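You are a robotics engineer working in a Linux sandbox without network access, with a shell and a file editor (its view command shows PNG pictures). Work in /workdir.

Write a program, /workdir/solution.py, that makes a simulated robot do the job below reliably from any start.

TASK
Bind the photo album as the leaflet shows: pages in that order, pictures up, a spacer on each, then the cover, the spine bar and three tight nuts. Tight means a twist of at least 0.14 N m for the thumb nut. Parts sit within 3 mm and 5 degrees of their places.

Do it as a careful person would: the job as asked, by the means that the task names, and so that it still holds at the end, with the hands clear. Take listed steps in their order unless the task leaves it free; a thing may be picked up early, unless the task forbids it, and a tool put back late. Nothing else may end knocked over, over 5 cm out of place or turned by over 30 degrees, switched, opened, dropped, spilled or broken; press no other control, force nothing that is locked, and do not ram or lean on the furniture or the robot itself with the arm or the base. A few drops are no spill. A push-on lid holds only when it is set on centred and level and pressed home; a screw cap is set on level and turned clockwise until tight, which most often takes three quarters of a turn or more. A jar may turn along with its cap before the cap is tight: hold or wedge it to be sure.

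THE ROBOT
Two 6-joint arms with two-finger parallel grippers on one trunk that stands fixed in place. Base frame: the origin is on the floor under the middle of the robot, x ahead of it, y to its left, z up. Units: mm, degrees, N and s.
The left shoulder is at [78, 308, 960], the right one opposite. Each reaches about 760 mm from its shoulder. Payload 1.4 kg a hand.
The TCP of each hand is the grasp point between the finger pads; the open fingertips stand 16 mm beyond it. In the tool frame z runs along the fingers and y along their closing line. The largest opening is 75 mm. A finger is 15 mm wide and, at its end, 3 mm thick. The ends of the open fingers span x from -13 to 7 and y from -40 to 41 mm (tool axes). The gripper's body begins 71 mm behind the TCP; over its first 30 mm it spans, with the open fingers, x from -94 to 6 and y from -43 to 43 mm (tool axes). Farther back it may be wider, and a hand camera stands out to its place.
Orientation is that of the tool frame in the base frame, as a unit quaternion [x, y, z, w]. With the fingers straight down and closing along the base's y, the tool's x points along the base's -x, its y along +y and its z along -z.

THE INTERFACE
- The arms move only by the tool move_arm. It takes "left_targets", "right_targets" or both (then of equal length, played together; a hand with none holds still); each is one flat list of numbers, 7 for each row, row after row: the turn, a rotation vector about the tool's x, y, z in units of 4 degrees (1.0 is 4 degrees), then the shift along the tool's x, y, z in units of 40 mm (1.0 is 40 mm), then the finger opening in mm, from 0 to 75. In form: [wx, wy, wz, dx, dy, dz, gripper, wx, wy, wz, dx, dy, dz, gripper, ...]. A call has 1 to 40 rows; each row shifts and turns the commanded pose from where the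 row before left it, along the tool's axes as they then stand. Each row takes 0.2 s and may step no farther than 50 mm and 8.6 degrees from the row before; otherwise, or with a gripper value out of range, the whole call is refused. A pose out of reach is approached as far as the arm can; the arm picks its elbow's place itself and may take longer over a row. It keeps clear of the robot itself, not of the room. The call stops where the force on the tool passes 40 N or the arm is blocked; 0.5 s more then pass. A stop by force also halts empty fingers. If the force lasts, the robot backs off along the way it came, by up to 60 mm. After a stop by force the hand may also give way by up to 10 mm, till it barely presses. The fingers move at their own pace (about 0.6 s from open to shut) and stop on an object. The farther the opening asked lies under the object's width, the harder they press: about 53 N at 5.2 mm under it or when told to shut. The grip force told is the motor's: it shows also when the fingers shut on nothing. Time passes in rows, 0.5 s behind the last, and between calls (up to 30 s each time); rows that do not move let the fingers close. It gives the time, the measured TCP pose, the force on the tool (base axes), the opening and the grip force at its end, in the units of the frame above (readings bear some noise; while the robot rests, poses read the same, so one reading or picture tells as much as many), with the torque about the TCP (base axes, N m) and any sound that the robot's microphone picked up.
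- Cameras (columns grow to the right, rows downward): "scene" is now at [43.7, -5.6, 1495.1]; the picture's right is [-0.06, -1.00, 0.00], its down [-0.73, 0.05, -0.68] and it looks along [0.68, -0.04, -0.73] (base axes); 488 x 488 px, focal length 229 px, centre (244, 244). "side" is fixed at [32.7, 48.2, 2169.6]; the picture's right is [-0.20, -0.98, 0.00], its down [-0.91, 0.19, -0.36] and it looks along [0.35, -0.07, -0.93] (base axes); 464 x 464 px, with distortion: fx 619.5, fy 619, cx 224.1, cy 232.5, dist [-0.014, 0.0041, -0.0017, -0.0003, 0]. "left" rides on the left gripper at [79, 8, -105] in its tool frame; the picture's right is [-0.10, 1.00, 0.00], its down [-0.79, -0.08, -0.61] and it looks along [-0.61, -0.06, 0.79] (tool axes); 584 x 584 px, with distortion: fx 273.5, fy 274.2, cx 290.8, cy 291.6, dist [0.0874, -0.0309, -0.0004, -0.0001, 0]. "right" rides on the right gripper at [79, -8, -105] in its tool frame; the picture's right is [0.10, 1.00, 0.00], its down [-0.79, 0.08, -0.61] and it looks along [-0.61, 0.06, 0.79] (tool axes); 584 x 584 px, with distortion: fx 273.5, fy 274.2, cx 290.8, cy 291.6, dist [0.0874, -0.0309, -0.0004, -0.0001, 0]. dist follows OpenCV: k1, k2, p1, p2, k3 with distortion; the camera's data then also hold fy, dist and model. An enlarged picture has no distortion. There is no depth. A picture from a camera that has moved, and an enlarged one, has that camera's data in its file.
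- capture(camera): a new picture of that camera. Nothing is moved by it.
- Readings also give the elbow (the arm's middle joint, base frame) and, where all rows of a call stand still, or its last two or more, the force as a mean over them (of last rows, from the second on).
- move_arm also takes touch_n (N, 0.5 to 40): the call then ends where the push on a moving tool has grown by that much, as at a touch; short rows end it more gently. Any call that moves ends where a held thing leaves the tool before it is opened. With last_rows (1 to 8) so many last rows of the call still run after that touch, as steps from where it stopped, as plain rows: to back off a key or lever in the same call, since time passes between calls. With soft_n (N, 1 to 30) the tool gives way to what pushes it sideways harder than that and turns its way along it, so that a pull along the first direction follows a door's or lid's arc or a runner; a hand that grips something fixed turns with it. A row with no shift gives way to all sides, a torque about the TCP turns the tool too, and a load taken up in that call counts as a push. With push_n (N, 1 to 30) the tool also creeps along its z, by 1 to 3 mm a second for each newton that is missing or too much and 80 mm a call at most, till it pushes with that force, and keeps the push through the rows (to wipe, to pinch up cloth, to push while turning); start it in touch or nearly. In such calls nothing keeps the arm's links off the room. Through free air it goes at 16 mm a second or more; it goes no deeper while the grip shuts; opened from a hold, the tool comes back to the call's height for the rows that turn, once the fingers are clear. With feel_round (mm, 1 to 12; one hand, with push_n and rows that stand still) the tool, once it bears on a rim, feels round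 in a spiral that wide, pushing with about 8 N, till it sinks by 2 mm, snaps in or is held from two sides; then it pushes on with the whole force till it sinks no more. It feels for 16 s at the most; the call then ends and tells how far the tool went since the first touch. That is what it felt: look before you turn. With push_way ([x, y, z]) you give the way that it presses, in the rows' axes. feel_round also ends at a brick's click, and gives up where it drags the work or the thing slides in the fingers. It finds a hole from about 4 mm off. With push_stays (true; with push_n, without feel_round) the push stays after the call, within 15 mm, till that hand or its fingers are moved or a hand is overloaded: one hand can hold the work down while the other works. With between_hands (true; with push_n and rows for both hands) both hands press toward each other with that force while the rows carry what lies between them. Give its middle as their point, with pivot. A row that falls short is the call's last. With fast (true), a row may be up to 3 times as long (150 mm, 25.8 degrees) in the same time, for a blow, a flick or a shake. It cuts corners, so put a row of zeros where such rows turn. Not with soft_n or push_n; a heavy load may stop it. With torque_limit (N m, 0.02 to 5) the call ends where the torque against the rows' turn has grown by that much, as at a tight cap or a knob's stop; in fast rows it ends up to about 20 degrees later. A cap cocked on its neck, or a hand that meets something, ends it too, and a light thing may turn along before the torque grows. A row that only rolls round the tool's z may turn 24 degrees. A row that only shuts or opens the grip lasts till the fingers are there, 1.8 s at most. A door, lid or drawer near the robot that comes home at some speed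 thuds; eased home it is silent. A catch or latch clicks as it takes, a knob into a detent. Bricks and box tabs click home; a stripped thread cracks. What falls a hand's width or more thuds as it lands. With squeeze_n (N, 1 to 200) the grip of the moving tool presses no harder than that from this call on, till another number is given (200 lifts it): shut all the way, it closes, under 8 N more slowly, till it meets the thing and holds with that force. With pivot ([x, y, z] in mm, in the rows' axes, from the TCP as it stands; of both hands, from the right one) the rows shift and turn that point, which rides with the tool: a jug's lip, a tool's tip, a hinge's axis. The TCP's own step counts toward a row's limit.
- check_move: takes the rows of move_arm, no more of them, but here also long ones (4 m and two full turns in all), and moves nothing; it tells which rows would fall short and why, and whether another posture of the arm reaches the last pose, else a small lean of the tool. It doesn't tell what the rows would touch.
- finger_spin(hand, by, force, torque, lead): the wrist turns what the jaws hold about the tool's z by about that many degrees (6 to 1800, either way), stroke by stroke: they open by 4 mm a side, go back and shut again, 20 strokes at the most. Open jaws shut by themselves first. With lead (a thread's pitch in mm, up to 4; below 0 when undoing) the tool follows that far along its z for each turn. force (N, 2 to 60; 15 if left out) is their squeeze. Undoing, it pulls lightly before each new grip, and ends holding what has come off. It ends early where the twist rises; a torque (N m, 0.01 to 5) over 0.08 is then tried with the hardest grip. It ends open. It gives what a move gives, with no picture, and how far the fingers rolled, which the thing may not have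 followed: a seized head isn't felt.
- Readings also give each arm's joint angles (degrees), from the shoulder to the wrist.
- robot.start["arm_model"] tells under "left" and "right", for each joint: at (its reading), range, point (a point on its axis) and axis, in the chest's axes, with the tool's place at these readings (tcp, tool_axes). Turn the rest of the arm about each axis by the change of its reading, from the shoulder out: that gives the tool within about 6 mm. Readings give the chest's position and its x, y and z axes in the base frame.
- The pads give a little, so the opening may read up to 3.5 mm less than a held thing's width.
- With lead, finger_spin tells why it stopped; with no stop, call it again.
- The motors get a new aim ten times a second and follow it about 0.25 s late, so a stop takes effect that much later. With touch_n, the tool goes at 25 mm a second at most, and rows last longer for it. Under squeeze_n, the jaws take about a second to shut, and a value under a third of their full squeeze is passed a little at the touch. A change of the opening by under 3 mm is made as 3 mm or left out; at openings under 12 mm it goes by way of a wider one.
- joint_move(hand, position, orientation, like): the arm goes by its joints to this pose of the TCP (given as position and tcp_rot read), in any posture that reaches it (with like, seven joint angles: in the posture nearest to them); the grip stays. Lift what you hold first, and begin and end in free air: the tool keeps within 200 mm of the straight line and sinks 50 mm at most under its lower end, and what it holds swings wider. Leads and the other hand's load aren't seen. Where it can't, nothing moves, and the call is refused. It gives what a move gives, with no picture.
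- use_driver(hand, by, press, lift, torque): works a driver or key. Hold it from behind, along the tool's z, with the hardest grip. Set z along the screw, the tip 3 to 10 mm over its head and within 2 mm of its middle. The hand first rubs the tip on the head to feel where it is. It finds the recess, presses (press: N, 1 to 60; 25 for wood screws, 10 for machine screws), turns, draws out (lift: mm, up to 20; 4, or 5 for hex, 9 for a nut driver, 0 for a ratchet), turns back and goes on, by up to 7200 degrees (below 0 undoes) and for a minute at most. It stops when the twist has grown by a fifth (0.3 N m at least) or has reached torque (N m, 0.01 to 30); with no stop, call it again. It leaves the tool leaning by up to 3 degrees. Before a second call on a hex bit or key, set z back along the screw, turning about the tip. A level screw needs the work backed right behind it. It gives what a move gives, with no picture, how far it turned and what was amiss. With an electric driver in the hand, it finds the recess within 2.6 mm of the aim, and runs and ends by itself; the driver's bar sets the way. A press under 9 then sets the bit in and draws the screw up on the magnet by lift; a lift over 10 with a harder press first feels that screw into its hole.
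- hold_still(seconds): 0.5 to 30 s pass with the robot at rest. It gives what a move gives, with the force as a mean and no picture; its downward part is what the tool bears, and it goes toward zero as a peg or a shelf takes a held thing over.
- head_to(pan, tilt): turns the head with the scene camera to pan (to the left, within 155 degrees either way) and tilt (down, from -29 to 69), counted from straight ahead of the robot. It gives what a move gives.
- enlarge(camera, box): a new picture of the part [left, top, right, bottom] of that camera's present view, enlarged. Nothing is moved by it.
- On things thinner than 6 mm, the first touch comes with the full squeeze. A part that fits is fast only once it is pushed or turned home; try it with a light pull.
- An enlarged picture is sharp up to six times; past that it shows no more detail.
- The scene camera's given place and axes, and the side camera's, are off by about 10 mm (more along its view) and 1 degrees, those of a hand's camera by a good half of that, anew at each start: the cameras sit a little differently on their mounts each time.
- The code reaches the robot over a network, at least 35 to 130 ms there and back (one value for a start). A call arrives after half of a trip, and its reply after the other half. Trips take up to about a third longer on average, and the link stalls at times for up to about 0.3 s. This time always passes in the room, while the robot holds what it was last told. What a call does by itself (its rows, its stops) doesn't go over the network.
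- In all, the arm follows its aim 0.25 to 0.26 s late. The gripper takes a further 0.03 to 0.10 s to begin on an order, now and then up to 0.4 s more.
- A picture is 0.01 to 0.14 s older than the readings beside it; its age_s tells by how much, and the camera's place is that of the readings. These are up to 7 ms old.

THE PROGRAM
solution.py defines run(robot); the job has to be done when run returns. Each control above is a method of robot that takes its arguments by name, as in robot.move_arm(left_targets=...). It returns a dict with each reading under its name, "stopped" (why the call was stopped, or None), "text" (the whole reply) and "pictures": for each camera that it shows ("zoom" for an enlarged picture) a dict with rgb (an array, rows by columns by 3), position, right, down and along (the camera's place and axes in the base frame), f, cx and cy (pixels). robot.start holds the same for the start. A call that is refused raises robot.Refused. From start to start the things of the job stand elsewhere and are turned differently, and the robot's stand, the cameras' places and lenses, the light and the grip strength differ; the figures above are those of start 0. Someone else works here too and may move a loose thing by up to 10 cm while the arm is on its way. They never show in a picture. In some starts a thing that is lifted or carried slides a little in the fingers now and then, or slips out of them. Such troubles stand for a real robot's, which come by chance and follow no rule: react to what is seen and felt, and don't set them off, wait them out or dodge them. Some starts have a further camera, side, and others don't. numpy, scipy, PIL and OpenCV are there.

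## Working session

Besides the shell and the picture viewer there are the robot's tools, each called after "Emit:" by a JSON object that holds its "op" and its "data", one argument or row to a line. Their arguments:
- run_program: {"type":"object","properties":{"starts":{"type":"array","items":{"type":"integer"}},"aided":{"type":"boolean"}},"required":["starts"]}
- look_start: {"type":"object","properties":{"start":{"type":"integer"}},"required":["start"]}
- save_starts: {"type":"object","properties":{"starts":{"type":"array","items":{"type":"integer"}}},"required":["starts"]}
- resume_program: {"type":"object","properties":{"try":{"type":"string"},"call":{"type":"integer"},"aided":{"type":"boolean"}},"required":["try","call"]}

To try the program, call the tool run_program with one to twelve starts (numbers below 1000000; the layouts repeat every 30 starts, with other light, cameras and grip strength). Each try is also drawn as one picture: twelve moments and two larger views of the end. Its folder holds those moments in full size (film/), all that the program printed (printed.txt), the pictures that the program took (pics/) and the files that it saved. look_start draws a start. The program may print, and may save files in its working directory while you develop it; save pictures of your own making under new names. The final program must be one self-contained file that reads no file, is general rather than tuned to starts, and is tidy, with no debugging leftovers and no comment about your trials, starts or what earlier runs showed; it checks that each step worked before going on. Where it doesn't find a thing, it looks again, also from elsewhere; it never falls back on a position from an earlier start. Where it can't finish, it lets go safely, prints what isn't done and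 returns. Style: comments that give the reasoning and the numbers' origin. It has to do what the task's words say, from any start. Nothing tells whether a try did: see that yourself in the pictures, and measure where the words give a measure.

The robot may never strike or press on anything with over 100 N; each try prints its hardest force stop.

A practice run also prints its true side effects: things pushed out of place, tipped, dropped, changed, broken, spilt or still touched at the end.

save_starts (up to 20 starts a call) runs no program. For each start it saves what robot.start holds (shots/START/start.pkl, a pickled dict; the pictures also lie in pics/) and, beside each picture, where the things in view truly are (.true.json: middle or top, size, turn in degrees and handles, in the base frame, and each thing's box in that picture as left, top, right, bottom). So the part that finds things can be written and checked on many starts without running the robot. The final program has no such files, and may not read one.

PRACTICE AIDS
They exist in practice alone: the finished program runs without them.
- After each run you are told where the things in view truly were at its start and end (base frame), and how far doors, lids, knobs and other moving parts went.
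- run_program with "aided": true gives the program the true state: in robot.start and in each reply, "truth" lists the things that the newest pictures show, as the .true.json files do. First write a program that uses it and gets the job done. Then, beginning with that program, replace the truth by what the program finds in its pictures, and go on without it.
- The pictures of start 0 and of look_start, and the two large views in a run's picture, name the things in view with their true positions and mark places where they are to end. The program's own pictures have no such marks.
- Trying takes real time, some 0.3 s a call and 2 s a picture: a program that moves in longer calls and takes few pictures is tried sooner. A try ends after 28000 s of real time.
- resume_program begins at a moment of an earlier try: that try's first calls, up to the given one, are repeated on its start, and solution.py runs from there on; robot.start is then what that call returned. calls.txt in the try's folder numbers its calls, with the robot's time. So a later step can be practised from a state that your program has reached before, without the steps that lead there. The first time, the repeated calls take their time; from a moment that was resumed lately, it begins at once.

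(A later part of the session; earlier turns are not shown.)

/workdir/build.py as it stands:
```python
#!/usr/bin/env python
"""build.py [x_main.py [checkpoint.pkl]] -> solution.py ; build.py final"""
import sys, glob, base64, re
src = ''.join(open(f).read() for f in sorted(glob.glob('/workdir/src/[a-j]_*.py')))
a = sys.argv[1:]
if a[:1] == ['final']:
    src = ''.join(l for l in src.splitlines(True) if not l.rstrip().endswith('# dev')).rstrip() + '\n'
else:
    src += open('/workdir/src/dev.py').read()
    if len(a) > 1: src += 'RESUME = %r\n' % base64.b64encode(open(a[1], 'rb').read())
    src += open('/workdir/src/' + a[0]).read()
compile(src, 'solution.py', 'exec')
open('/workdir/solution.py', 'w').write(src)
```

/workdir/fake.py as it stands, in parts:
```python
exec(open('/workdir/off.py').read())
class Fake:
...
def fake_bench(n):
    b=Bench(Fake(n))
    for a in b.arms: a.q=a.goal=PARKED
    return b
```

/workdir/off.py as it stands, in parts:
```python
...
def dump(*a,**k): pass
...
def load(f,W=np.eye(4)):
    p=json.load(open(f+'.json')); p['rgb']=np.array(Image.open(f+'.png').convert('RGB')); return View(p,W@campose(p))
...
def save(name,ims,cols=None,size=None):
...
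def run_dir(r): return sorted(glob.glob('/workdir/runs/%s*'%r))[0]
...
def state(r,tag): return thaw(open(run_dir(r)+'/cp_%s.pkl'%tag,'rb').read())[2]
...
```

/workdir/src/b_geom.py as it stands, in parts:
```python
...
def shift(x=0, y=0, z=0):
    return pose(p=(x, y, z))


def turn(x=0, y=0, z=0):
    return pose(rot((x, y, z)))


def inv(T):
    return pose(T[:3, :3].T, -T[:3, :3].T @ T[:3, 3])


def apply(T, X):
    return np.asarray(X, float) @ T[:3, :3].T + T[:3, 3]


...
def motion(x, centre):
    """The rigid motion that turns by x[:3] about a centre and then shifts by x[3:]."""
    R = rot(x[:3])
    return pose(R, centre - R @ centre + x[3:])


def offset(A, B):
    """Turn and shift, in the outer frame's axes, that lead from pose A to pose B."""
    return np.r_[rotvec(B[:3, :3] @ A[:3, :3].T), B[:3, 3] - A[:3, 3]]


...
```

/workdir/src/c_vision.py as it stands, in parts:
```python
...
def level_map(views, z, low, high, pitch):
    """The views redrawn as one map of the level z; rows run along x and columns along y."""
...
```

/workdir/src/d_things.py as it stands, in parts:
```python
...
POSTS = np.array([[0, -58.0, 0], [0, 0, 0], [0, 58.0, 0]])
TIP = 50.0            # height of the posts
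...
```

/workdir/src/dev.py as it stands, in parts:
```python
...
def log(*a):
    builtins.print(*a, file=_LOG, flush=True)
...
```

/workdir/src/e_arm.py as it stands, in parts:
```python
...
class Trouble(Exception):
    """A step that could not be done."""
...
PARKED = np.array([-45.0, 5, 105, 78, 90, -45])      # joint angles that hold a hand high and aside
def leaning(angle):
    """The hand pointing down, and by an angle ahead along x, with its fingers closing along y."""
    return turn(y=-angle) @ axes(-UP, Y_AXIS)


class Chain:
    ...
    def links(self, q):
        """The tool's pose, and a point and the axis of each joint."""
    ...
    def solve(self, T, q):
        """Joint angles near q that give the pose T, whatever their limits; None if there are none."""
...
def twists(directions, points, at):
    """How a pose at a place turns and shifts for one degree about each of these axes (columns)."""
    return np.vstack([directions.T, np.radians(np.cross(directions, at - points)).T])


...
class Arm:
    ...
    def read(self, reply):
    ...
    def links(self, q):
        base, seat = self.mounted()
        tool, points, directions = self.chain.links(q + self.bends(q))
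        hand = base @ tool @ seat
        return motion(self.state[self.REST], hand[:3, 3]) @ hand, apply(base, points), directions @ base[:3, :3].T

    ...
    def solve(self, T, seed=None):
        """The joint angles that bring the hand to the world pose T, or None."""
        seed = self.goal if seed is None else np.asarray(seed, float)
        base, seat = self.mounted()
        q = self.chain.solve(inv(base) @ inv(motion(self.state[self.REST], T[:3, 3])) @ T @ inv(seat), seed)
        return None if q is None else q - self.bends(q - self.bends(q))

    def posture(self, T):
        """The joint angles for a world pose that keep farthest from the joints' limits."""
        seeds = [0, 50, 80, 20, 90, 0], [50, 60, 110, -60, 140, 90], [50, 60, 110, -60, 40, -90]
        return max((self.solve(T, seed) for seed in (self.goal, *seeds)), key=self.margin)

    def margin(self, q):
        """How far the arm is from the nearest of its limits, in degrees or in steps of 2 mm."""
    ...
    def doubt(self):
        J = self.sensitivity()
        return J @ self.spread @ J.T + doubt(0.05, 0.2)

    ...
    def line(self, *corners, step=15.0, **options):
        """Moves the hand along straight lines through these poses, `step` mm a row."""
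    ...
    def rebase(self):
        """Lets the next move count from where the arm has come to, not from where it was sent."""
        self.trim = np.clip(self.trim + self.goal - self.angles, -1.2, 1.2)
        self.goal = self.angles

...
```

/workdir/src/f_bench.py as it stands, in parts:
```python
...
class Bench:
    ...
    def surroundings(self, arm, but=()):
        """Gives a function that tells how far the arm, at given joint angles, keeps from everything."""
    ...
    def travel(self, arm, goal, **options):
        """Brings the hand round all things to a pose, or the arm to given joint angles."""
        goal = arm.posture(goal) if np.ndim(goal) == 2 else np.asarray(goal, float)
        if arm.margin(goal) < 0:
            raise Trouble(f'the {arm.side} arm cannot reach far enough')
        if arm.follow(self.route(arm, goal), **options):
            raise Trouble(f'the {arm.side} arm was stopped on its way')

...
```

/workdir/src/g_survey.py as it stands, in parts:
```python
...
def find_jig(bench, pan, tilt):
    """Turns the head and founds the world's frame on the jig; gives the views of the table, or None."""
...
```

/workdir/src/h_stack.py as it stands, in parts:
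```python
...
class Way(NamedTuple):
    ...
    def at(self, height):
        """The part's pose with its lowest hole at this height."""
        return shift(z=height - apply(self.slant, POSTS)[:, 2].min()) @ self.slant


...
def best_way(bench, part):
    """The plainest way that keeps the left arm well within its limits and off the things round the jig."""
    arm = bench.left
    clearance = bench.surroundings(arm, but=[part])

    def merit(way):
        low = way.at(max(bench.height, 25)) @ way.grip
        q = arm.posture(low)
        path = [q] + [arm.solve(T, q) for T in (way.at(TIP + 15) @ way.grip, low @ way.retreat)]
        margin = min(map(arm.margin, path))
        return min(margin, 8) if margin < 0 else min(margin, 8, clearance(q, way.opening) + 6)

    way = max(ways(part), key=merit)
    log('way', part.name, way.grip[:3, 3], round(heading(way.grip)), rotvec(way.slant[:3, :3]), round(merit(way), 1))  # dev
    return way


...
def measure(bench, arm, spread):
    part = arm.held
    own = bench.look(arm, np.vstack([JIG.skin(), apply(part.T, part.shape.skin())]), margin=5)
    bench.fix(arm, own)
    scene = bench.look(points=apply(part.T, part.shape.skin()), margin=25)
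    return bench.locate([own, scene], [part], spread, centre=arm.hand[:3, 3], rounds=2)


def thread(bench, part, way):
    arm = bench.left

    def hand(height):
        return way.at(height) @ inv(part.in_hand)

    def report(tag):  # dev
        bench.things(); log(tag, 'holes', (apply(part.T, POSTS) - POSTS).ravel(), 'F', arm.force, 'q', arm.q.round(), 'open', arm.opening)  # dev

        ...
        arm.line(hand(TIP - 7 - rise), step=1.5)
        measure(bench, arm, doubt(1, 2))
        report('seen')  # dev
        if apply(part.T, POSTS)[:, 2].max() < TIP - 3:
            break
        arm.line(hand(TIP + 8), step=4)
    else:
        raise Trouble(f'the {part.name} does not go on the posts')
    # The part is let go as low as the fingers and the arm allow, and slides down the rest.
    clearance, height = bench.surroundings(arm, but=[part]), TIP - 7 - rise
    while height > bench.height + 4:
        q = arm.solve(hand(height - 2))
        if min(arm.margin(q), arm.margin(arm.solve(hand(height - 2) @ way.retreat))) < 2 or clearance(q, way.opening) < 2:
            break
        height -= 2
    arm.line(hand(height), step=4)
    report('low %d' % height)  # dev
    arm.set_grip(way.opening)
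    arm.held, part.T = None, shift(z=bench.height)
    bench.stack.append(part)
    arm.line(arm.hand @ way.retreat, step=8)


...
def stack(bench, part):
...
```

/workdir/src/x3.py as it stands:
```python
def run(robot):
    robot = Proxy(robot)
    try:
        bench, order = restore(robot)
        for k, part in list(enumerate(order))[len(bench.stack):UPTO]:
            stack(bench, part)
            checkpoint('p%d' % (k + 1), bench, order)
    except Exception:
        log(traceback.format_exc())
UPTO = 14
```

```bash
cd /workdir; cat > t.py <<'EOF'
exec(open('/workdir/off.py').read())
bench, order = state('021','ready'); ch=bench.left.chain
data=pickle.load(open(run_dir('022')+'/rows.pkl','rb'))
W=1500;im=np.full((6*150,W,3),255,np.uint8)
for m,(name,rec) in enumerate(data):
    Q=np.array([r[3] for r in rec]); Js=[]
    for r in rec:
        tool,p,d=ch.links(r[3]); Js.append(twists(d,p,tool[:3,3]))
    E=np.array([np.linalg.solve(J,offset(r[1],r[2])) for J,r in zip(Js,rec)])   # q - c
    C=Q-E; dC=np.diff(C,axis=0); dE=np.diff(E,axis=0); dQ=np.diff(Q,axis=0)
    for j in range(6):
        x0=m*750+375; y0=j*150+75
        cv2.line(im,(x0-370,y0),(x0+370,y0),(180,180,180)); cv2.line(im,(x0,y0-70),(x0,y0+70),(180,180,180))
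        for s in (-1,-.5,.5,1): cv2.line(im,(int(x0+s*250),y0-4),(int(x0+s*250),y0+4),(0,0,0)); 
        for s in (-.5,.5): cv2.line(im,(x0-370,int(y0+s*100)),(x0+370,int(y0+s*100)),(230,230,230))
        e=E[:,j]-np.median(E[:,j])
        for k in range(1,len(rec)):
            col=(0,160,0) if k<50 else (255,0,0) if dC[k-1,j]*dC[k-2,j]<0 else (0,0,255)
            cv2.circle(im,(int(x0+np.clip(dC[k-1,j],-1.45,1.45)*250),int(y0-np.clip(e[k],-.74,.74)*100)),2,col,-1)
        cv2.putText(im,'%s j%d'%(name,j+1),(m*750+4,j*150+16),0,.5,(0,0,0))
Image.fromarray(im).save('v/m.png')
EOF
python t.py
```

```text
(no output)
```

View /workdir/v/m.png

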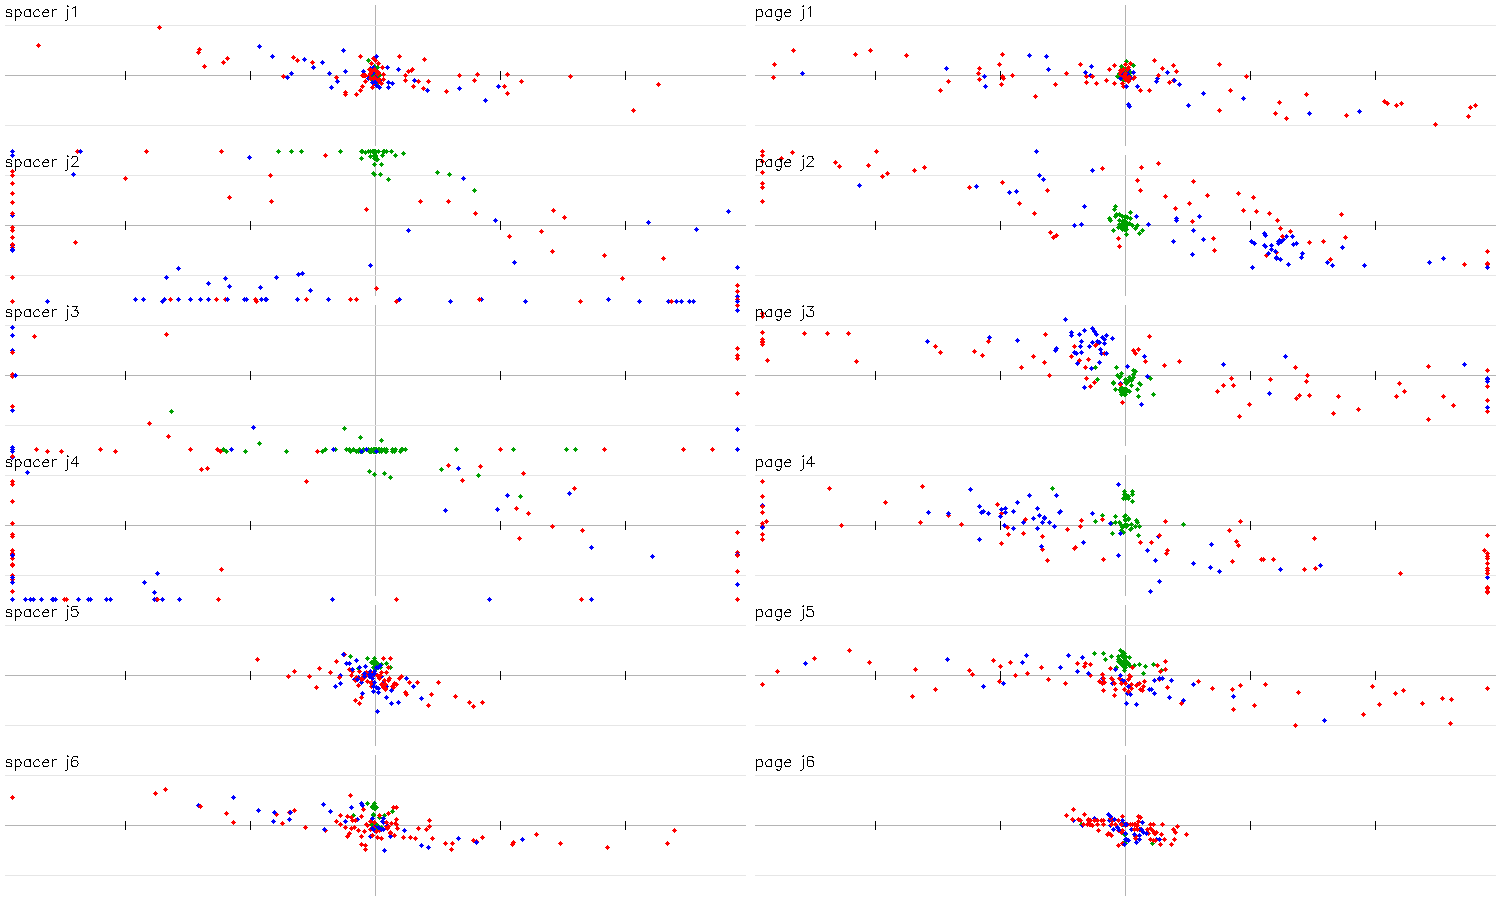

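```bash
cd /workdir; cat > /tmp/e.py <<'EOF'
s=open('src/h_stack.py').read()
a=s.index('def thread('); b=s.index('    # The part is let go as low')
s=s[:a]+'''def work_in(arm, part, way):
    """Bears lightly on the posts' tips and steers the holes over them until all three have sunk in.

    The arm gives about 4 mm to a newton, so an aim 5 mm too deep is a light push, under which the
    part still slides on the tips. The aim wanders a little, as the measurement may be 0.5 mm off."""
    push = np.zeros(6)
    arm.rebase()
    for k in range(16):
        heights = apply(part.T, POSTS)[:, 2]
        log('   in', k, offset(way.at(heights.min()), part.T), heights, arm.force)  # dev
        if heights.max() < TIP - 4:
            return True
        place = way.at(min(heights.min(), TIP) - 5)
        wander = 0.25 * np.sqrt(k) * np.array([0, 0, 0, np.cos(2.4 * k), np.sin(2.4 * k), 0])
        if k:
            push += (offset(part.T, place) + wander) * (0, 0, 0.7, 0.9, 0.9, 0)
            push = np.clip(push, -8, 8) * (1, 1, 0.9, 1, 1, 1)
        arm.line(motion(push, place[:3, 3]) @ place @ inv(part.in_hand), step=20)
    return False


def thread(bench, part, way):
    arm = bench.left

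    def hand(height):
        return way.at(height) @ inv(part.in_hand)

    def report(tag):  # dev
        log(tag, 'holes', (apply(part.T, POSTS) - apply(way.at(0), POSTS) * (1, 1, 0)).ravel(), 'F', arm.force, 'q', arm.q.round(), 'open', arm.opening)  # dev

    bench.travel(arm, hand(TIP + 28))
    measure(bench, arm, doubt(1.5, 3))
    report('high')  # dev
    for attempt in range(4):
        # On a steady way down no joint turns back, so their friction keeps its sense.
        for height in (16, 8):
            arm.rebase()
            arm.line(hand(TIP + height), step=20)
        measure(bench, arm, doubt(0.4, 1))
        report('hover')  # dev
        if apply(part.T, POSTS)[:, 2].min() > TIP + 5:
            arm.rebase()
            arm.line(hand(TIP + 3), step=20)
        work_in(arm, part, way)
        measure(bench, arm, doubt(1, 2))
        report('seen')  # dev
        height = apply(part.T, POSTS)[:, 2].min()
        if apply(part.T, POSTS)[:, 2].max() < TIP - 2.5:
            break
        arm.line(hand(TIP + 25), step=6)
    else:
        raise Trouble(f'the {part.name} does not go on the posts')
'''+s[b:]
s=s.replace("clearance, height = bench.surroundings(arm, but=[part]), TIP - 7 - rise","clearance = bench.surroundings(arm, but=[part])")
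s=s.replace("arm.line(hand(height), step=4)","arm.line(hand(height), step=7)")
open('src/h_stack.py','w').write(s)
EOF
python /tmp/e.py; python build.py x3.py runs/021_start6/cp_p10.pkl
```

```text
(no output)
```

Emit:
{"op": "resume_program", "data": {
  "try": "021_start6",
  "call": 656,
  "aided": true
}}

```text
start 6: the program ran to its end; ended at 751 s after 24 calls; force stops 6, the hardest at 40 N; side effects: album red is still touched; album blue was dropped, not set down; album orange was dropped, not set down; album yellow was dropped, not set down; album green was dropped, not set down; picture: runs/023_start6/film.png
truly, at the start (base frame, mm): purple album page middle [470.0, -245.0, 824.0], turned 90.0 degrees; spacer strip middle [480.0, 173.0, 756.0], turned -90.0 degrees; blue album page middle [470.0, -347.0, 824.0], turned 90.0 degrees; spacer strip middle [480.0, 217.0, 756.0], turned -90.0 degrees; green album page middle [470.0, -177.0, 824.0], turned 90.0 degrees; spacer strip middle [480.0, 261.0, 756.0], turned -90.0 degrees; yellow album page middle [470.0, -313.0, 824.0], turned 90.0 degrees; spacer strip middle [480.0, 305.0, 756.0], turned -90.0 degrees; orange album page middle [470.0, -381.0, 824.0], turned 90.0 degrees; spacer strip middle [480.0, 349.0, 756.0], turned -90.0 degrees; red album page middle [470.0, -211.0, 824.0], turned 90.0 degrees; spacer strip middle [480.0, 393.0, 756.0], turned -90.0 degrees; album front cover middle [470.0, -280.0, 818.0], turned 90.0 degrees; spine bar middle [480.0, 437.0, 758.0], turned -90.0 degrees; thumb nut middle [328.0, 101.0, 747.0], turned 76.0 degrees; thumb nut middle [384.0, 3.0, 747.0], turned 29.0 degrees
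truly, at the end (base frame, mm): purple album page middle [515.0, 132.0, 802.0], turned 165.0 degrees; spacer strip middle [480.0, 173.0, 756.0], turned -90.0 degrees; blue album page middle [633.0, 2.0, 767.0], turned 68.0 degrees; spacer strip middle [479.0, 219.0, 756.0], turned -89.0 degrees; green album page middle [640.0, -46.0, 769.0], turned 34.0 degrees; spacer strip middle [480.0, 261.0, 756.0], turned -90.0 degrees; yellow album page middle [641.0, -6.0, 778.0], turned 58.0 degrees; spacer strip middle [480.0, 305.0, 756.0], turned -90.0 degrees; orange album page middle [643.0, -161.0, 762.0], turned -139.0 degrees; spacer strip middle [480.0, 349.0, 756.0], turned -90.0 degrees; red album page middle [561.0, -36.0, 1083.0], turned -136.0 degrees; spacer strip middle [480.0, 393.0, 756.0], turned -90.0 degrees; album front cover middle [470.0, -280.0, 818.0], turned 90.0 degrees; spine bar middle [480.0, 437.0, 758.0], turned -90.0 degrees; thumb nut middle [328.0, 101.0, 747.0], turned 76.0 degrees; thumb nut middle [384.0, 3.0, 747.0], turned 29.0 degrees
```

```bash
cd /workdir; diff <(head -656 runs/021_start6/calls.txt) <(head -656 runs/023_start6/calls.txt) | head -5; ./lg | grep -v '^  fix\|^  locate' | cut -c1-150
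```

```text
83,123c83,123
< 83 116.3 s move_arm
< 84 117.2 s move_arm
< 85 118.3 s hold_still
< 86 118.4 s enlarge
/workdir/runs/023_start6

way page [-35.   77.    2.5] -156 [3.5  6.   0.18] 8
at grasp [ 0.04 -0.05 -0.3   0.05  0.66  0.25] [1.4 0.2 0.7]
shut 4.3 59.4 [ 0.04 -0.02 -0.1  -0.02  0.79  0.22] [-0.5 -0.1  0.8]
lifted 4.3 [4.1 0.3 3.1]
Traceback (most recent call last):
  File "solution.py", line 1329, in run
    stack(bench, part)
    ~~~~~^^^^^^^^^^^^^
  File "solution.py", line 1267, in stack
    hand_over(bench, part, way)
    ~~~~~~~~~^^^^^^^^^^^^^^^^^^
  File "solution.py", line 1172, in hand_over
    grasp(taker, part, way.grip, approach, 200)
    ~~~~~^^^^^^^^^^^^^^^^^^^^^^^^^^^^^^^^^^^^^^
  File "solution.py", line 1133, in grasp
    arm.home_in(near, within=1.5)
    ~~~~~~~~~~~^^^^^^^^^^^^^^^^^^
  File "solution.py", line 760, in home_in
    self.line(T)
    ~~~~~~~~~^^^
  File "solution.py", line 746, in line
    raise Trouble(f'the {self.side} arm cannot reach far enough')
<run_path>.Trouble: the left arm cannot reach far enough
```

```bash
cd /workdir; cat fake.py | head -60; ls shots | tr '\n' ' '; ls runs | tr '\n' ' '; ls shots/0 shots/0/pics; python - <<'EOF'
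import json,glob
for n in range(30):
    s=set()
    for f in glob.glob('/workdir/shots/%d/pics/*.true.json'%n):
        d=json.load(open(f))
        for t in (d if isinstance(d,list) else d['things']):
            if 'nut' in t['name']: s.add(tuple(t['middle'][:2]))
    print(n,sorted(s))
print(t)
EOF
```

```text
exec(open('/workdir/off.py').read())
class Fake:
    """serves scene pictures from a recorded mosaic"""
    def __init__(s,n):
        s.r=r=pickle.load(open(f'/workdir/runs/008_start{n}/rec.pkl','rb')); s.start=pickle.load(open(f'/workdir/shots/{n}/start.pkl','rb'))
        s.src=sorted([r[k] for k in ('scene','tile0','tile1','tile2','jig','rack','leaf')],key=lambda d:d['f'])
    def pic(s,rgb,f,c):
        T=s.r['scene']['T']; return dict(rgb=rgb,f=f,cx=c[0],cy=c[1],position=T[:3,3],right=T[:3,0],down=T[:3,1],along=T[:3,2])
    def head_to(s,**k): pass
    def capture(s,camera): d=s.r['scene']; return dict(pictures=dict(scene=s.pic(d['rgb'],d['f'],d['c'])))
    def enlarge(s,camera,box):
        d=s.r['scene']; k=488/(box[2]-box[0]); f=d['f']*k; c=(d['c']-box[:2])*k
        u=(np.stack(np.meshgrid(np.arange(488)+.5,np.arange(488)+.5),-1)-c)/f; out=np.zeros((488,488,3),np.uint8)
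        for d in s.src:
            p=(u*d['f']+d['c']-.5).astype(np.float32); ok=((p>=0)&(p<=487)).all(-1); out[ok]=cv2.remap(d['rgb'],p,None,cv2.INTER_CUBIC)[ok]
        return dict(pictures=dict(zoom=s.pic(out,f,c)))
def fake_bench(n):
    b=Bench(Fake(n))
    for a in b.arms: a.q=a.goal=PARKED
    return b
0 1 10 11 12 13 14 15 16 17 18 19 2 20 21 22 23 24 25 26 27 28 29 3 30 31 32 33 34 35 36 37 38 39 4 5 6 7 8 9 003_start5 004_start0 005_start0 006_start6 007_start0 007_start11 008_start0 008_start1 008_start2 008_start3 008_start4 008_start5 008_start6 008_start7 008_start8 008_start9 009_start1 009_start17 009_start6 010_start6 011_start6 012_start6 013_start6 014_start6 015_start6 016_start1 017_start1 018_start6 019_start6 020_start6 021_start6 022_start6 023_start6 shots/0:
pics
start.pkl

shots/0/pics:
000_left.json
000_left.png
000_left.true.json
000_right.json
000_right.png
000_right.true.json
000_scene.json
000_scene.png
000_scene.true.json
000_side.json
000_side.png
000_side.true.jsonTraceback (most recent call last):
  File "<stdin>", line 7, in <module>
KeyError: 'middle'
```

```bash
cd /workdir; python - <<'EOF'
import json,glob
st={(520,-40):[0,20,22,26],(420,-40):[1,4,10],(420,10):[2,8],(420,-90):[3],(520,60):[5,11],(470,10):[6,27],(470,-40):[7,14,15,29],(470,60):[9,12,18,21,24,25],(520,110):[13,28],(470,110):[16,19],(520,10):[17],(420,60):[23]}
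S={n:k for k,v in st.items() for n in v}
out={}
for n in range(40):
    s=set()
    for f in glob.glob('/workdir/shots/%d/pics/*.true.json'%n):
        d=json.load(open(f))
        for t in (d if isinstance(d,list) else d['things']):
            if 'nut' in t['name']: last=t; k=[k for k in t if 'middle' in k][0]; s.add((int(t[k][0]-S[n%30][0]-74),int(t[k][1]-S[n%30][1])))
    print(n,S[n%30],sorted(s)); out[n]=(S[n%30],sorted(s))
print(last)
import pickle; pickle.dump(out,open('/workdir/nuts_true.pkl','wb'))
EOF
```

```text
Traceback (most recent call last):
  File "<stdin>", line 10, in <module>
IndexError: list index out of range
```

```bash
cd /workdir; python - <<'EOF'
import json,glob,pickle
st={(520,-40):[0,20,22,26],(420,-40):[1,4,10],(420,10):[2,8],(420,-90):[3],(520,60):[5,11],(470,10):[6,27],(470,-40):[7,14,15,29],(470,60):[9,12,18,21,24,25],(520,110):[13,28],(470,110):[16,19],(520,10):[17],(420,60):[23]}
S={n:k for k,v in st.items() for n in v}
out={}
for n in range(40):
    s=set()
    for f in glob.glob('/workdir/shots/%d/pics/*.true.json'%n):
        d=json.load(open(f))
        for t in (d if isinstance(d,list) else d['things']):
            if 'nut' in t['name']: last=t; k=[k for k in t if 'middle' in k or 'top' in k][0]; s.add((int(t[k][0]-S[n%30][0]-74),int(t[k][1]-S[n%30][1])))
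    print(n,S[n%30],sorted(s)); out[n]=(S[n%30],sorted(s))
print(last)
pickle.dump(out,open('/workdir/nuts_true.pkl','wb'))
EOF
```

```text
0 (520, -40) [(146, 794)]
1 (420, -40) [(246, 794)]
2 (420, 10) [(246, 744)]
3 (420, -90) [(246, 844)]
4 (420, -40) [(246, 794)]
5 (520, 60) [(146, 694)]
6 (470, 10) [(196, 744)]
7 (470, -40) [(196, 794)]
8 (420, 10) [(246, 744)]
9 (470, 60) [(196, 694)]
10 (420, -40) [(246, 794)]
11 (520, 60) [(146, 694)]
12 (470, 60) [(196, 694)]
13 (520, 110) [(146, 644)]
14 (470, -40) [(196, 794)]
15 (470, -40) [(196, 794)]
16 (470, 110) [(196, 644)]
17 (520, 10) [(146, 744)]
18 (470, 60) [(196, 694)]
19 (470, 110) [(196, 644)]
20 (520, -40) [(146, 794)]
21 (470, 60) [(196, 694)]
22 (520, -40) [(146, 794)]
23 (420, 60) [(246, 694)]
24 (470, 60) [(196, 694)]
25 (470, 60) [(196, 694)]
26 (520, -40) [(146, 794)]
27 (470, 10) [(196, 744)]
28 (520, 110) [(146, 644)]
29 (470, -40) [(196, 794)]
30 (520, -40) [(146, 794)]
31 (420, -40) [(246, 794)]
32 (420, 10) [(246, 744)]
33 (420, -90) [(246, 844)]
34 (420, -40) [(246, 794)]
35 (520, 60) [(146, 694)]
36 (470, 10) [(196, 744)]
37 (470, -40) [(196, 794)]
38 (420, 10) [(246, 744)]
39 (470, 60) [(196, 694)]
{'name': 'thumb nut', 'centre': [249.0, 408.0, 747.0], 'size': [20.0, 20.0, 14.0], 'yaw': -5.0, 'tilt': 0, 'foot_top_z': [740.0, 754.0], 'box': [221, 171, 238, 189]}
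```

```bash
cd /workdir; python - <<'EOF'
import json,glob,pickle
st={(520,-40):[0,20,22,26],(420,-40):[1,4,10],(420,10):[2,8],(420,-90):[3],(520,60):[5,11],(470,10):[6,27],(470,-40):[7,14,15,29],(470,60):[9,12,18,21,24,25],(520,110):[13,28],(470,110):[16,19],(520,10):[17],(420,60):[23]}
S={n:k for k,v in st.items() for n in v}
out={}
for n in range(40):
    s=set(); seen=set()
    for f in glob.glob('/workdir/shots/%d/pics/*.true.json'%n):
        d=json.load(open(f))
        for t in (d if isinstance(d,list) else d['things']):
            if 'nut' in t['name']: k='centre'; p=(int(t[k][0]-S[n%30][0]-74),int(t[k][1]-S[n%30][1])); s.add(p)
    print(n,S[n%30],sorted(s)); out[n]=(S[n%30],sorted(s))
pickle.dump(out,open('/workdir/nuts_true.pkl','wb'))
EOF
cat > t.py <<'EOF'
exec(open('/workdir/fake.py').read())
log=lambda *a:None
ims=[]
for n in range(10):
    b=fake_bench(n); tiles=find_jig(b,0,55)
    im,ins=level_map(tiles,-30,(-420,-480),(200,640),1.4)
    im=np.clip(np.exp(im)-12,0,255); im=np.clip(im*200/np.percentile(im,98),0,255).astype(np.uint8)[::-1,::-1].copy()
    cv2.putText(im,str(n),(8,30),0,1,(255,255,0),2); ims.append(im)
save('m',ims[:8],2)
EOF
python t.py
```

```text
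0 (520, -40) [(-202, -11), (-125, -48)]
1 (420, -40) [(-156, 107), (-139, 50)]
2 (420, 10) [(-192, 203), (-164, 91)]
3 (420, -90) [(-247, 333), (-63, 483)]
4 (420, -40) [(-189, -58), (-125, 14)]
5 (520, 60) [(-252, 132), (-197, 50)]
6 (470, 10) [(-216, 91), (-160, -7)]
7 (470, -40) [(-237, 215), (-234, -82)]
8 (420, 10) [(-246, 242), (-198, 301)]
9 (470, 60) [(-295, 348), (-178, 304)]
10 (420, -40) [(-240, 35), (-218, 304)]
11 (520, 60) [(-227, 254), (-114, -3)]
12 (470, 60) [(-172, 16), (-107, 107)]
13 (520, 110) [(-140, 38), (-134, -29)]
14 (470, -40) [(-214, 102), (-207, -100)]
15 (470, -40) [(-196, 341), (39, 40)]
16 (470, 110) [(-219, -106), (-128, 3)]
17 (520, 10) [(-238, 129), (-193, 283)]
18 (470, 60) [(-273, 68), (-177, 9)]
19 (470, 110) [(-228, -72), (-158, 69)]
20 (520, -40) [(-247, -2), (-203, 183)]
21 (470, 60) [(-239, 376), (-143, 3)]
22 (520, -40) [(-266, 273), (-123, -49)]
23 (420, 60) [(-290, 232), (-228, -14)]
24 (470, 60) [(-285, 227), (-124, 55)]
25 (470, 60) [(-184, 76), (-155, -30)]
26 (520, -40) [(-191, 151), (-151, 94)]
27 (470, 10) [(-273, -8), (61, 458)]
28 (520, 110) [(-177, -53), (-168, 518)]
29 (470, -40) [(-282, 53), (-236, -15)]
30 (520, -40) [(-202, -11), (-125, -48)]
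31 (420, -40) [(-155, 107), (-139, 50)]
32 (420, 10) [(-192, 203), (-164, 91)]
33 (420, -90) [(-247, 333), (-63, 483)]
34 (420, -40) [(-189, -58), (-125, 14)]
35 (520, 60) [(-252, 132), (-197, 50)]
36 (470, 10) [(-216, 91), (-160, -7)]
37 (470, -40) [(-237, 215), (-234, -82)]
38 (420, 10) [(-246, 242), (-198, 301)]
39 (470, 60) [(-295, 348), (-178, 304)]
```

View /workdir/v/m.png

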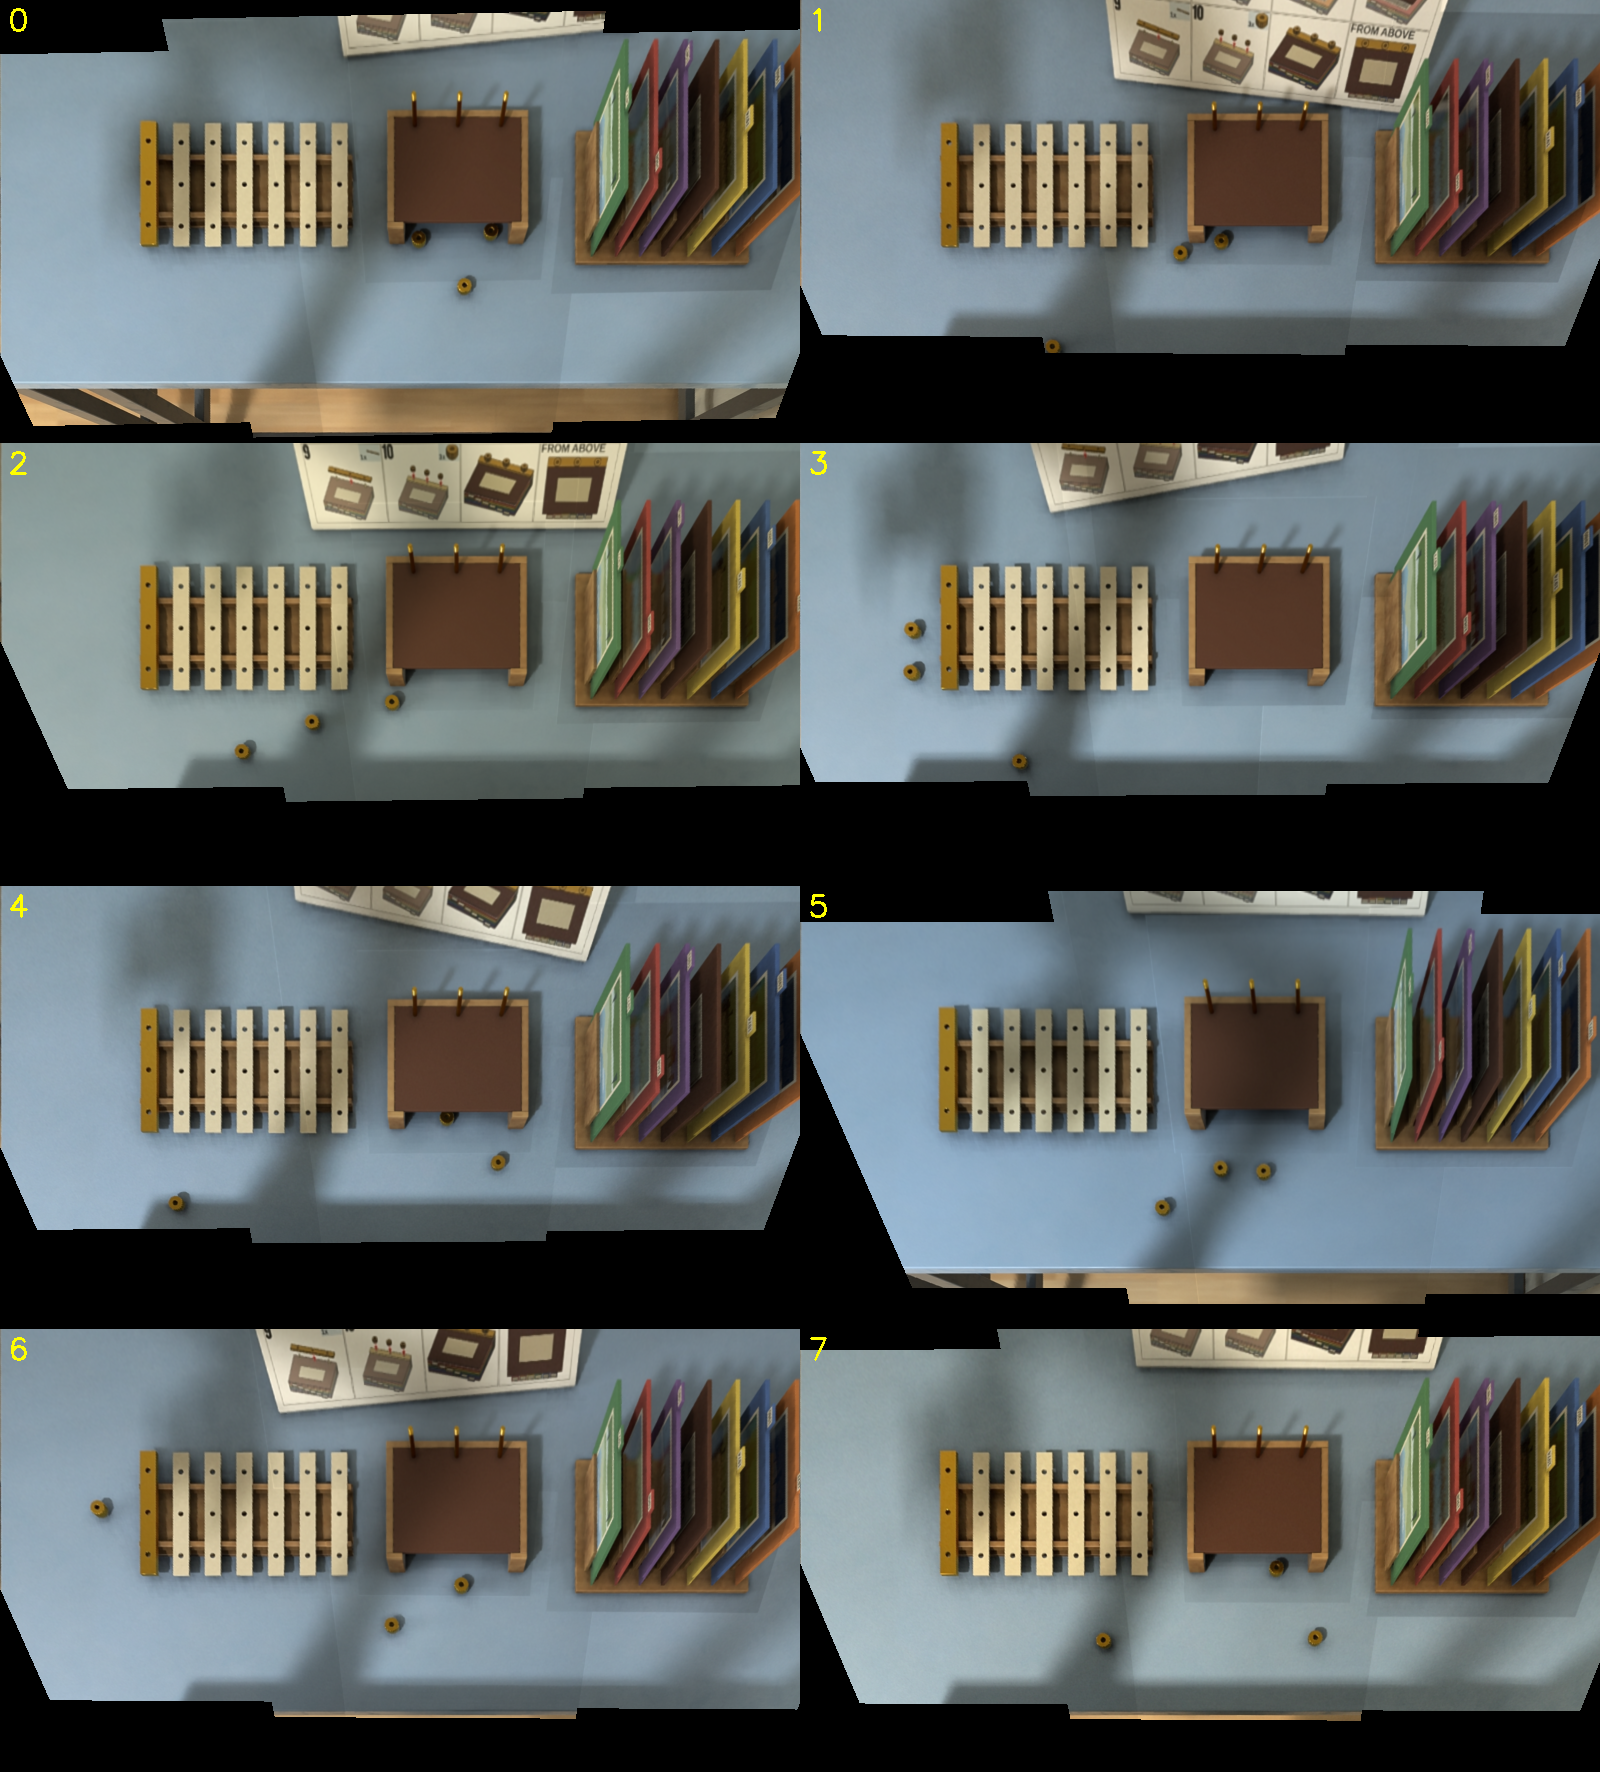

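```bash
cd /workdir; cat > t.py <<'EOF'
exec(open('/workdir/off.py').read())
bench, order = state('021','ready')
B={a.side:a.base.copy() for a in bench.arms}
def station(X,y0):
    for a in bench.arms: a.base=shift(470-X,10-y0,0)@B[a.side]; a.q=a.goal=PARKED
    bench.fixtures['trunk'].T=bench.left.base
bench.fixtures.pop('leaflet')
for X,y0 in ((520,-40),(420,-40),(470,60),(520,110)):
  station(X,y0)
  for ny in (-50,0,50):
    res=[]
    for arm in bench.arms:
        cl=bench.surroundings(arm)
        for psi in range(-75,76,15):
          for L in (40,47):
            for rho in (150,165,180,195,210):
                R=turn(z=psi)@leaning(L)@turn(z=rho)
                H=shift(-114,ny,-33)@R@shift(0,0,-10)
                q=arm.posture(H); m=arm.margin(q)
                if m>0: res.append((round(cl(q,26),1),round(m),arm.side,psi,L,rho))
    print(X,y0,ny,sorted(res,reverse=True)[:4])
EOF
time python t.py 2>&1 | sed 's/np.float64//g'
```

```text
520 -40 -50 [((-8.4), 7, 'left', 15, 40, 180), ((-8.8), 40, 'right', -30, 40, 210), ((-8.8), 21, 'right', -15, 40, 210), ((-8.8), 19, 'left', 0, 40, 150)]
520 -40 0 [((-7.0), 3, 'left', 15, 40, 180), ((-8.7), 5, 'right', -45, 40, 150), ((-8.8), 46, 'right', -30, 40, 210), ((-8.8), 34, 'left', 15, 40, 150)]
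520 -40 50 [((-8.4), 1, 'right', -15, 40, 180), ((-8.8), 47, 'left', 30, 40, 150), ((-8.8), 29, 'left', 15, 40, 150), ((-8.8), 13, 'right', 0, 40, 210)]
420 -40 -50 [((-7.0), 5, 'right', -15, 40, 180), ((-7.0), 0, 'left', 0, 40, 180), ((-8.4), 12, 'left', 15, 40, 180), ((-8.8), 26, 'right', -30, 40, 210)]
420 -40 0 [((-7.0), 12, 'left', 15, 40, 180), ((-7.0), 11, 'right', -15, 40, 180), ((-8.8), 27, 'left', 30, 40, 150), ((-8.8), 26, 'right', -30, 40, 210)]
420 -40 50 [((-7.0), 12, 'left', 15, 40, 180), ((-8.4), 11, 'right', -15, 40, 180), ((-8.8), 27, 'left', 30, 40, 150), ((-8.8), 21, 'left', 45, 40, 210)]
470 60 -50 [((-7.0), 8, 'right', -15, 40, 180), ((-8.4), 5, 'left', 15, 40, 180), ((-8.8), 49, 'right', -30, 40, 210), ((-8.8), 38, 'right', -15, 40, 210)]
470 60 0 [((-7.0), 12, 'right', -15, 40, 180), ((-8.7), 12, 'left', 0, 40, 150), ((-8.8), 47, 'left', 30, 40, 150), ((-8.8), 41, 'right', -15, 40, 210)]
470 60 50 [((-8.4), 15, 'right', -15, 40, 180), ((-8.8), 44, 'left', 30, 40, 150), ((-8.8), 26, 'right', 0, 40, 210), ((-8.8), 25, 'left', 15, 40, 150)]
520 110 -50 [((-7.0), 5, 'right', -15, 40, 180), ((-8.7), 6, 'left', 0, 40, 150), ((-8.8), 36, 'right', -15, 40, 210), ((-8.8), 17, 'right', 0, 40, 210)]
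520 110 0 [((-7.0), 9, 'right', -15, 40, 180), ((-8.8), 38, 'left', 30, 40, 150), ((-8.8), 20, 'right', 0, 40, 210), ((-8.8), 19, 'right', -15, 40, 210)]
520 110 50 [((-8.8), 31, 'left', 30, 40, 150), ((-8.8), 23, 'right', 0, 40, 210), ((-8.8), 12, 'left', 15, 40, 150), ((-8.8), 6, 'right', 15, 40, 210)]
real	0m23.715s
user	0m23.870s
sys	0m0.044s
```

```bash
cd /workdir; cat > t2.py <<'EOF'
exec(open('/workdir/off.py').read())
bench, order = state('021','ready')
B={a.side:a.base.copy() for a in bench.arms}
def station(X,y0):
    for a in bench.arms: a.base=shift(470-X,10-y0,0)@B[a.side]; a.q=a.goal=PARKED
    bench.fixtures['trunk'].T=bench.left.base
bench.fixtures.pop('leaflet')
def full_stack():
    h=0
    for p in order: p.T=shift(z=h); h+=p.thickness; bench.stack.append(p)
EOF
cat > t.py <<'EOF'
exec(open('/workdir/t2.py').read())
full_stack()
for X,y0 in ((520,-40),(420,-40),(470,60),(520,110)):
  station(X,y0)
  for nx,ny in ((-114,-50),(-114,0),(-110,0),(-122,55)):
    res=[]
    for arm in bench.arms:
        cl=bench.surroundings(arm)
        for psi in range(-45,46,15):
          for L in (35,42,49):
            for rho in (165,180,195):
                R=turn(z=psi)@leaning(L)@turn(z=rho)
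                q=None
                for dz in (-32,-29):
                    H=shift(nx,ny,dz)@R@shift(3,0,-14)
                    q=arm.posture(H) if q is None else arm.solve(H,q); m=arm.margin(q)
                    if m<=0: break
                    res.append((round(cl(q,26),1),round(m),arm.side,psi,L,rho,dz))
    print(X,y0,nx,ny,sorted(res,reverse=True)[:3])
EOF
time python t.py 2>&1 | sed 's/np.float64//g'
```

```text
520 -40 -114 -50 [((-5.6), 4, 'left', 0, 35, 165, -29), ((-6.1), 3, 'left', 0, 42, 165, -29), ((-6.4), 7, 'left', 15, 35, 180, -32)]
520 -40 -114 0 [((-5.5), 3, 'left', 15, 42, 180, -29), ((-5.6), 0, 'left', 0, 35, 165, -29), ((-5.9), 3, 'left', 15, 42, 180, -32)]
520 -40 -110 0 [((-5.5), 2, 'left', 15, 42, 180, -29), ((-7.0), 2, 'left', 15, 42, 180, -32), ((-7.9), 18, 'left', 15, 42, 165, -29)]
520 -40 -122 55 [((-3.7), 4, 'left', 30, 42, 195, -29), ((-4.3), 3, 'left', 30, 35, 195, -29), ((-4.3), 3, 'left', 30, 35, 195, -32)]
420 -40 -114 -50 [((-3.6), 0, 'left', 0, 42, 180, -29), ((-4.1), 0, 'left', 0, 42, 180, -32), ((-4.1), 0, 'left', 0, 35, 180, -32)]
420 -40 -114 0 [((-5.0), 2, 'left', 15, 42, 195, -29), ((-5.5), 10, 'right', -15, 42, 180, -29), ((-5.5), 10, 'left', 15, 42, 180, -29)]
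420 -40 -110 0 [((-5.5), 12, 'left', 15, 42, 180, -29), ((-5.5), 11, 'right', -15, 42, 180, -29), ((-6.1), 0, 'left', 15, 35, 195, -29)]
420 -40 -122 55 [((-2.1), 13, 'left', 15, 35, 180, -32), ((-2.2), 6, 'left', 15, 42, 180, -29), ((-3.7), 12, 'left', 30, 42, 195, -29)]
470 60 -114 -50 [((-5.5), 8, 'right', -15, 42, 180, -29), ((-5.6), 4, 'right', 0, 35, 195, -29), ((-5.6), 2, 'left', 0, 35, 165, -29)]
470 60 -114 0 [((-5.5), 12, 'right', -15, 42, 180, -29), ((-5.6), 8, 'right', 0, 35, 195, -29), ((-5.9), 12, 'right', -15, 42, 180, -32)]
470 60 -110 0 [((-5.5), 11, 'right', -15, 42, 180, -29), ((-6.7), 7, 'right', 0, 42, 195, -32), ((-7.0), 11, 'right', -15, 42, 180, -32)]
470 60 -122 55 [((-3.7), 12, 'right', 0, 42, 195, -29), ((-3.9), 12, 'right', 0, 35, 195, -29), ((-3.9), 12, 'right', 0, 35, 195, -32)]
520 110 -114 -50 [((-5.5), 5, 'right', -15, 42, 180, -29), ((-5.6), 2, 'right', 0, 35, 195, -29), ((-5.9), 5, 'right', -15, 42, 180, -32)]
520 110 -114 0 [((-5.5), 9, 'right', -15, 42, 180, -29), ((-5.6), 6, 'right', 0, 35, 195, -29), ((-5.9), 9, 'right', -15, 42, 180, -32)]
520 110 -110 0 [((-5.5), 8, 'right', -15, 42, 180, -29), ((-6.7), 4, 'right', 0, 42, 195, -32), ((-7.0), 8, 'right', -15, 42, 180, -32)]
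520 110 -122 55 [((-3.7), 9, 'right', 0, 42, 195, -29), ((-3.9), 10, 'right', 0, 35, 195, -29), ((-3.9), 10, 'right', 0, 35, 195, -32)]
real	0m16.554s
user	0m16.711s
sys	0m0.036s
```

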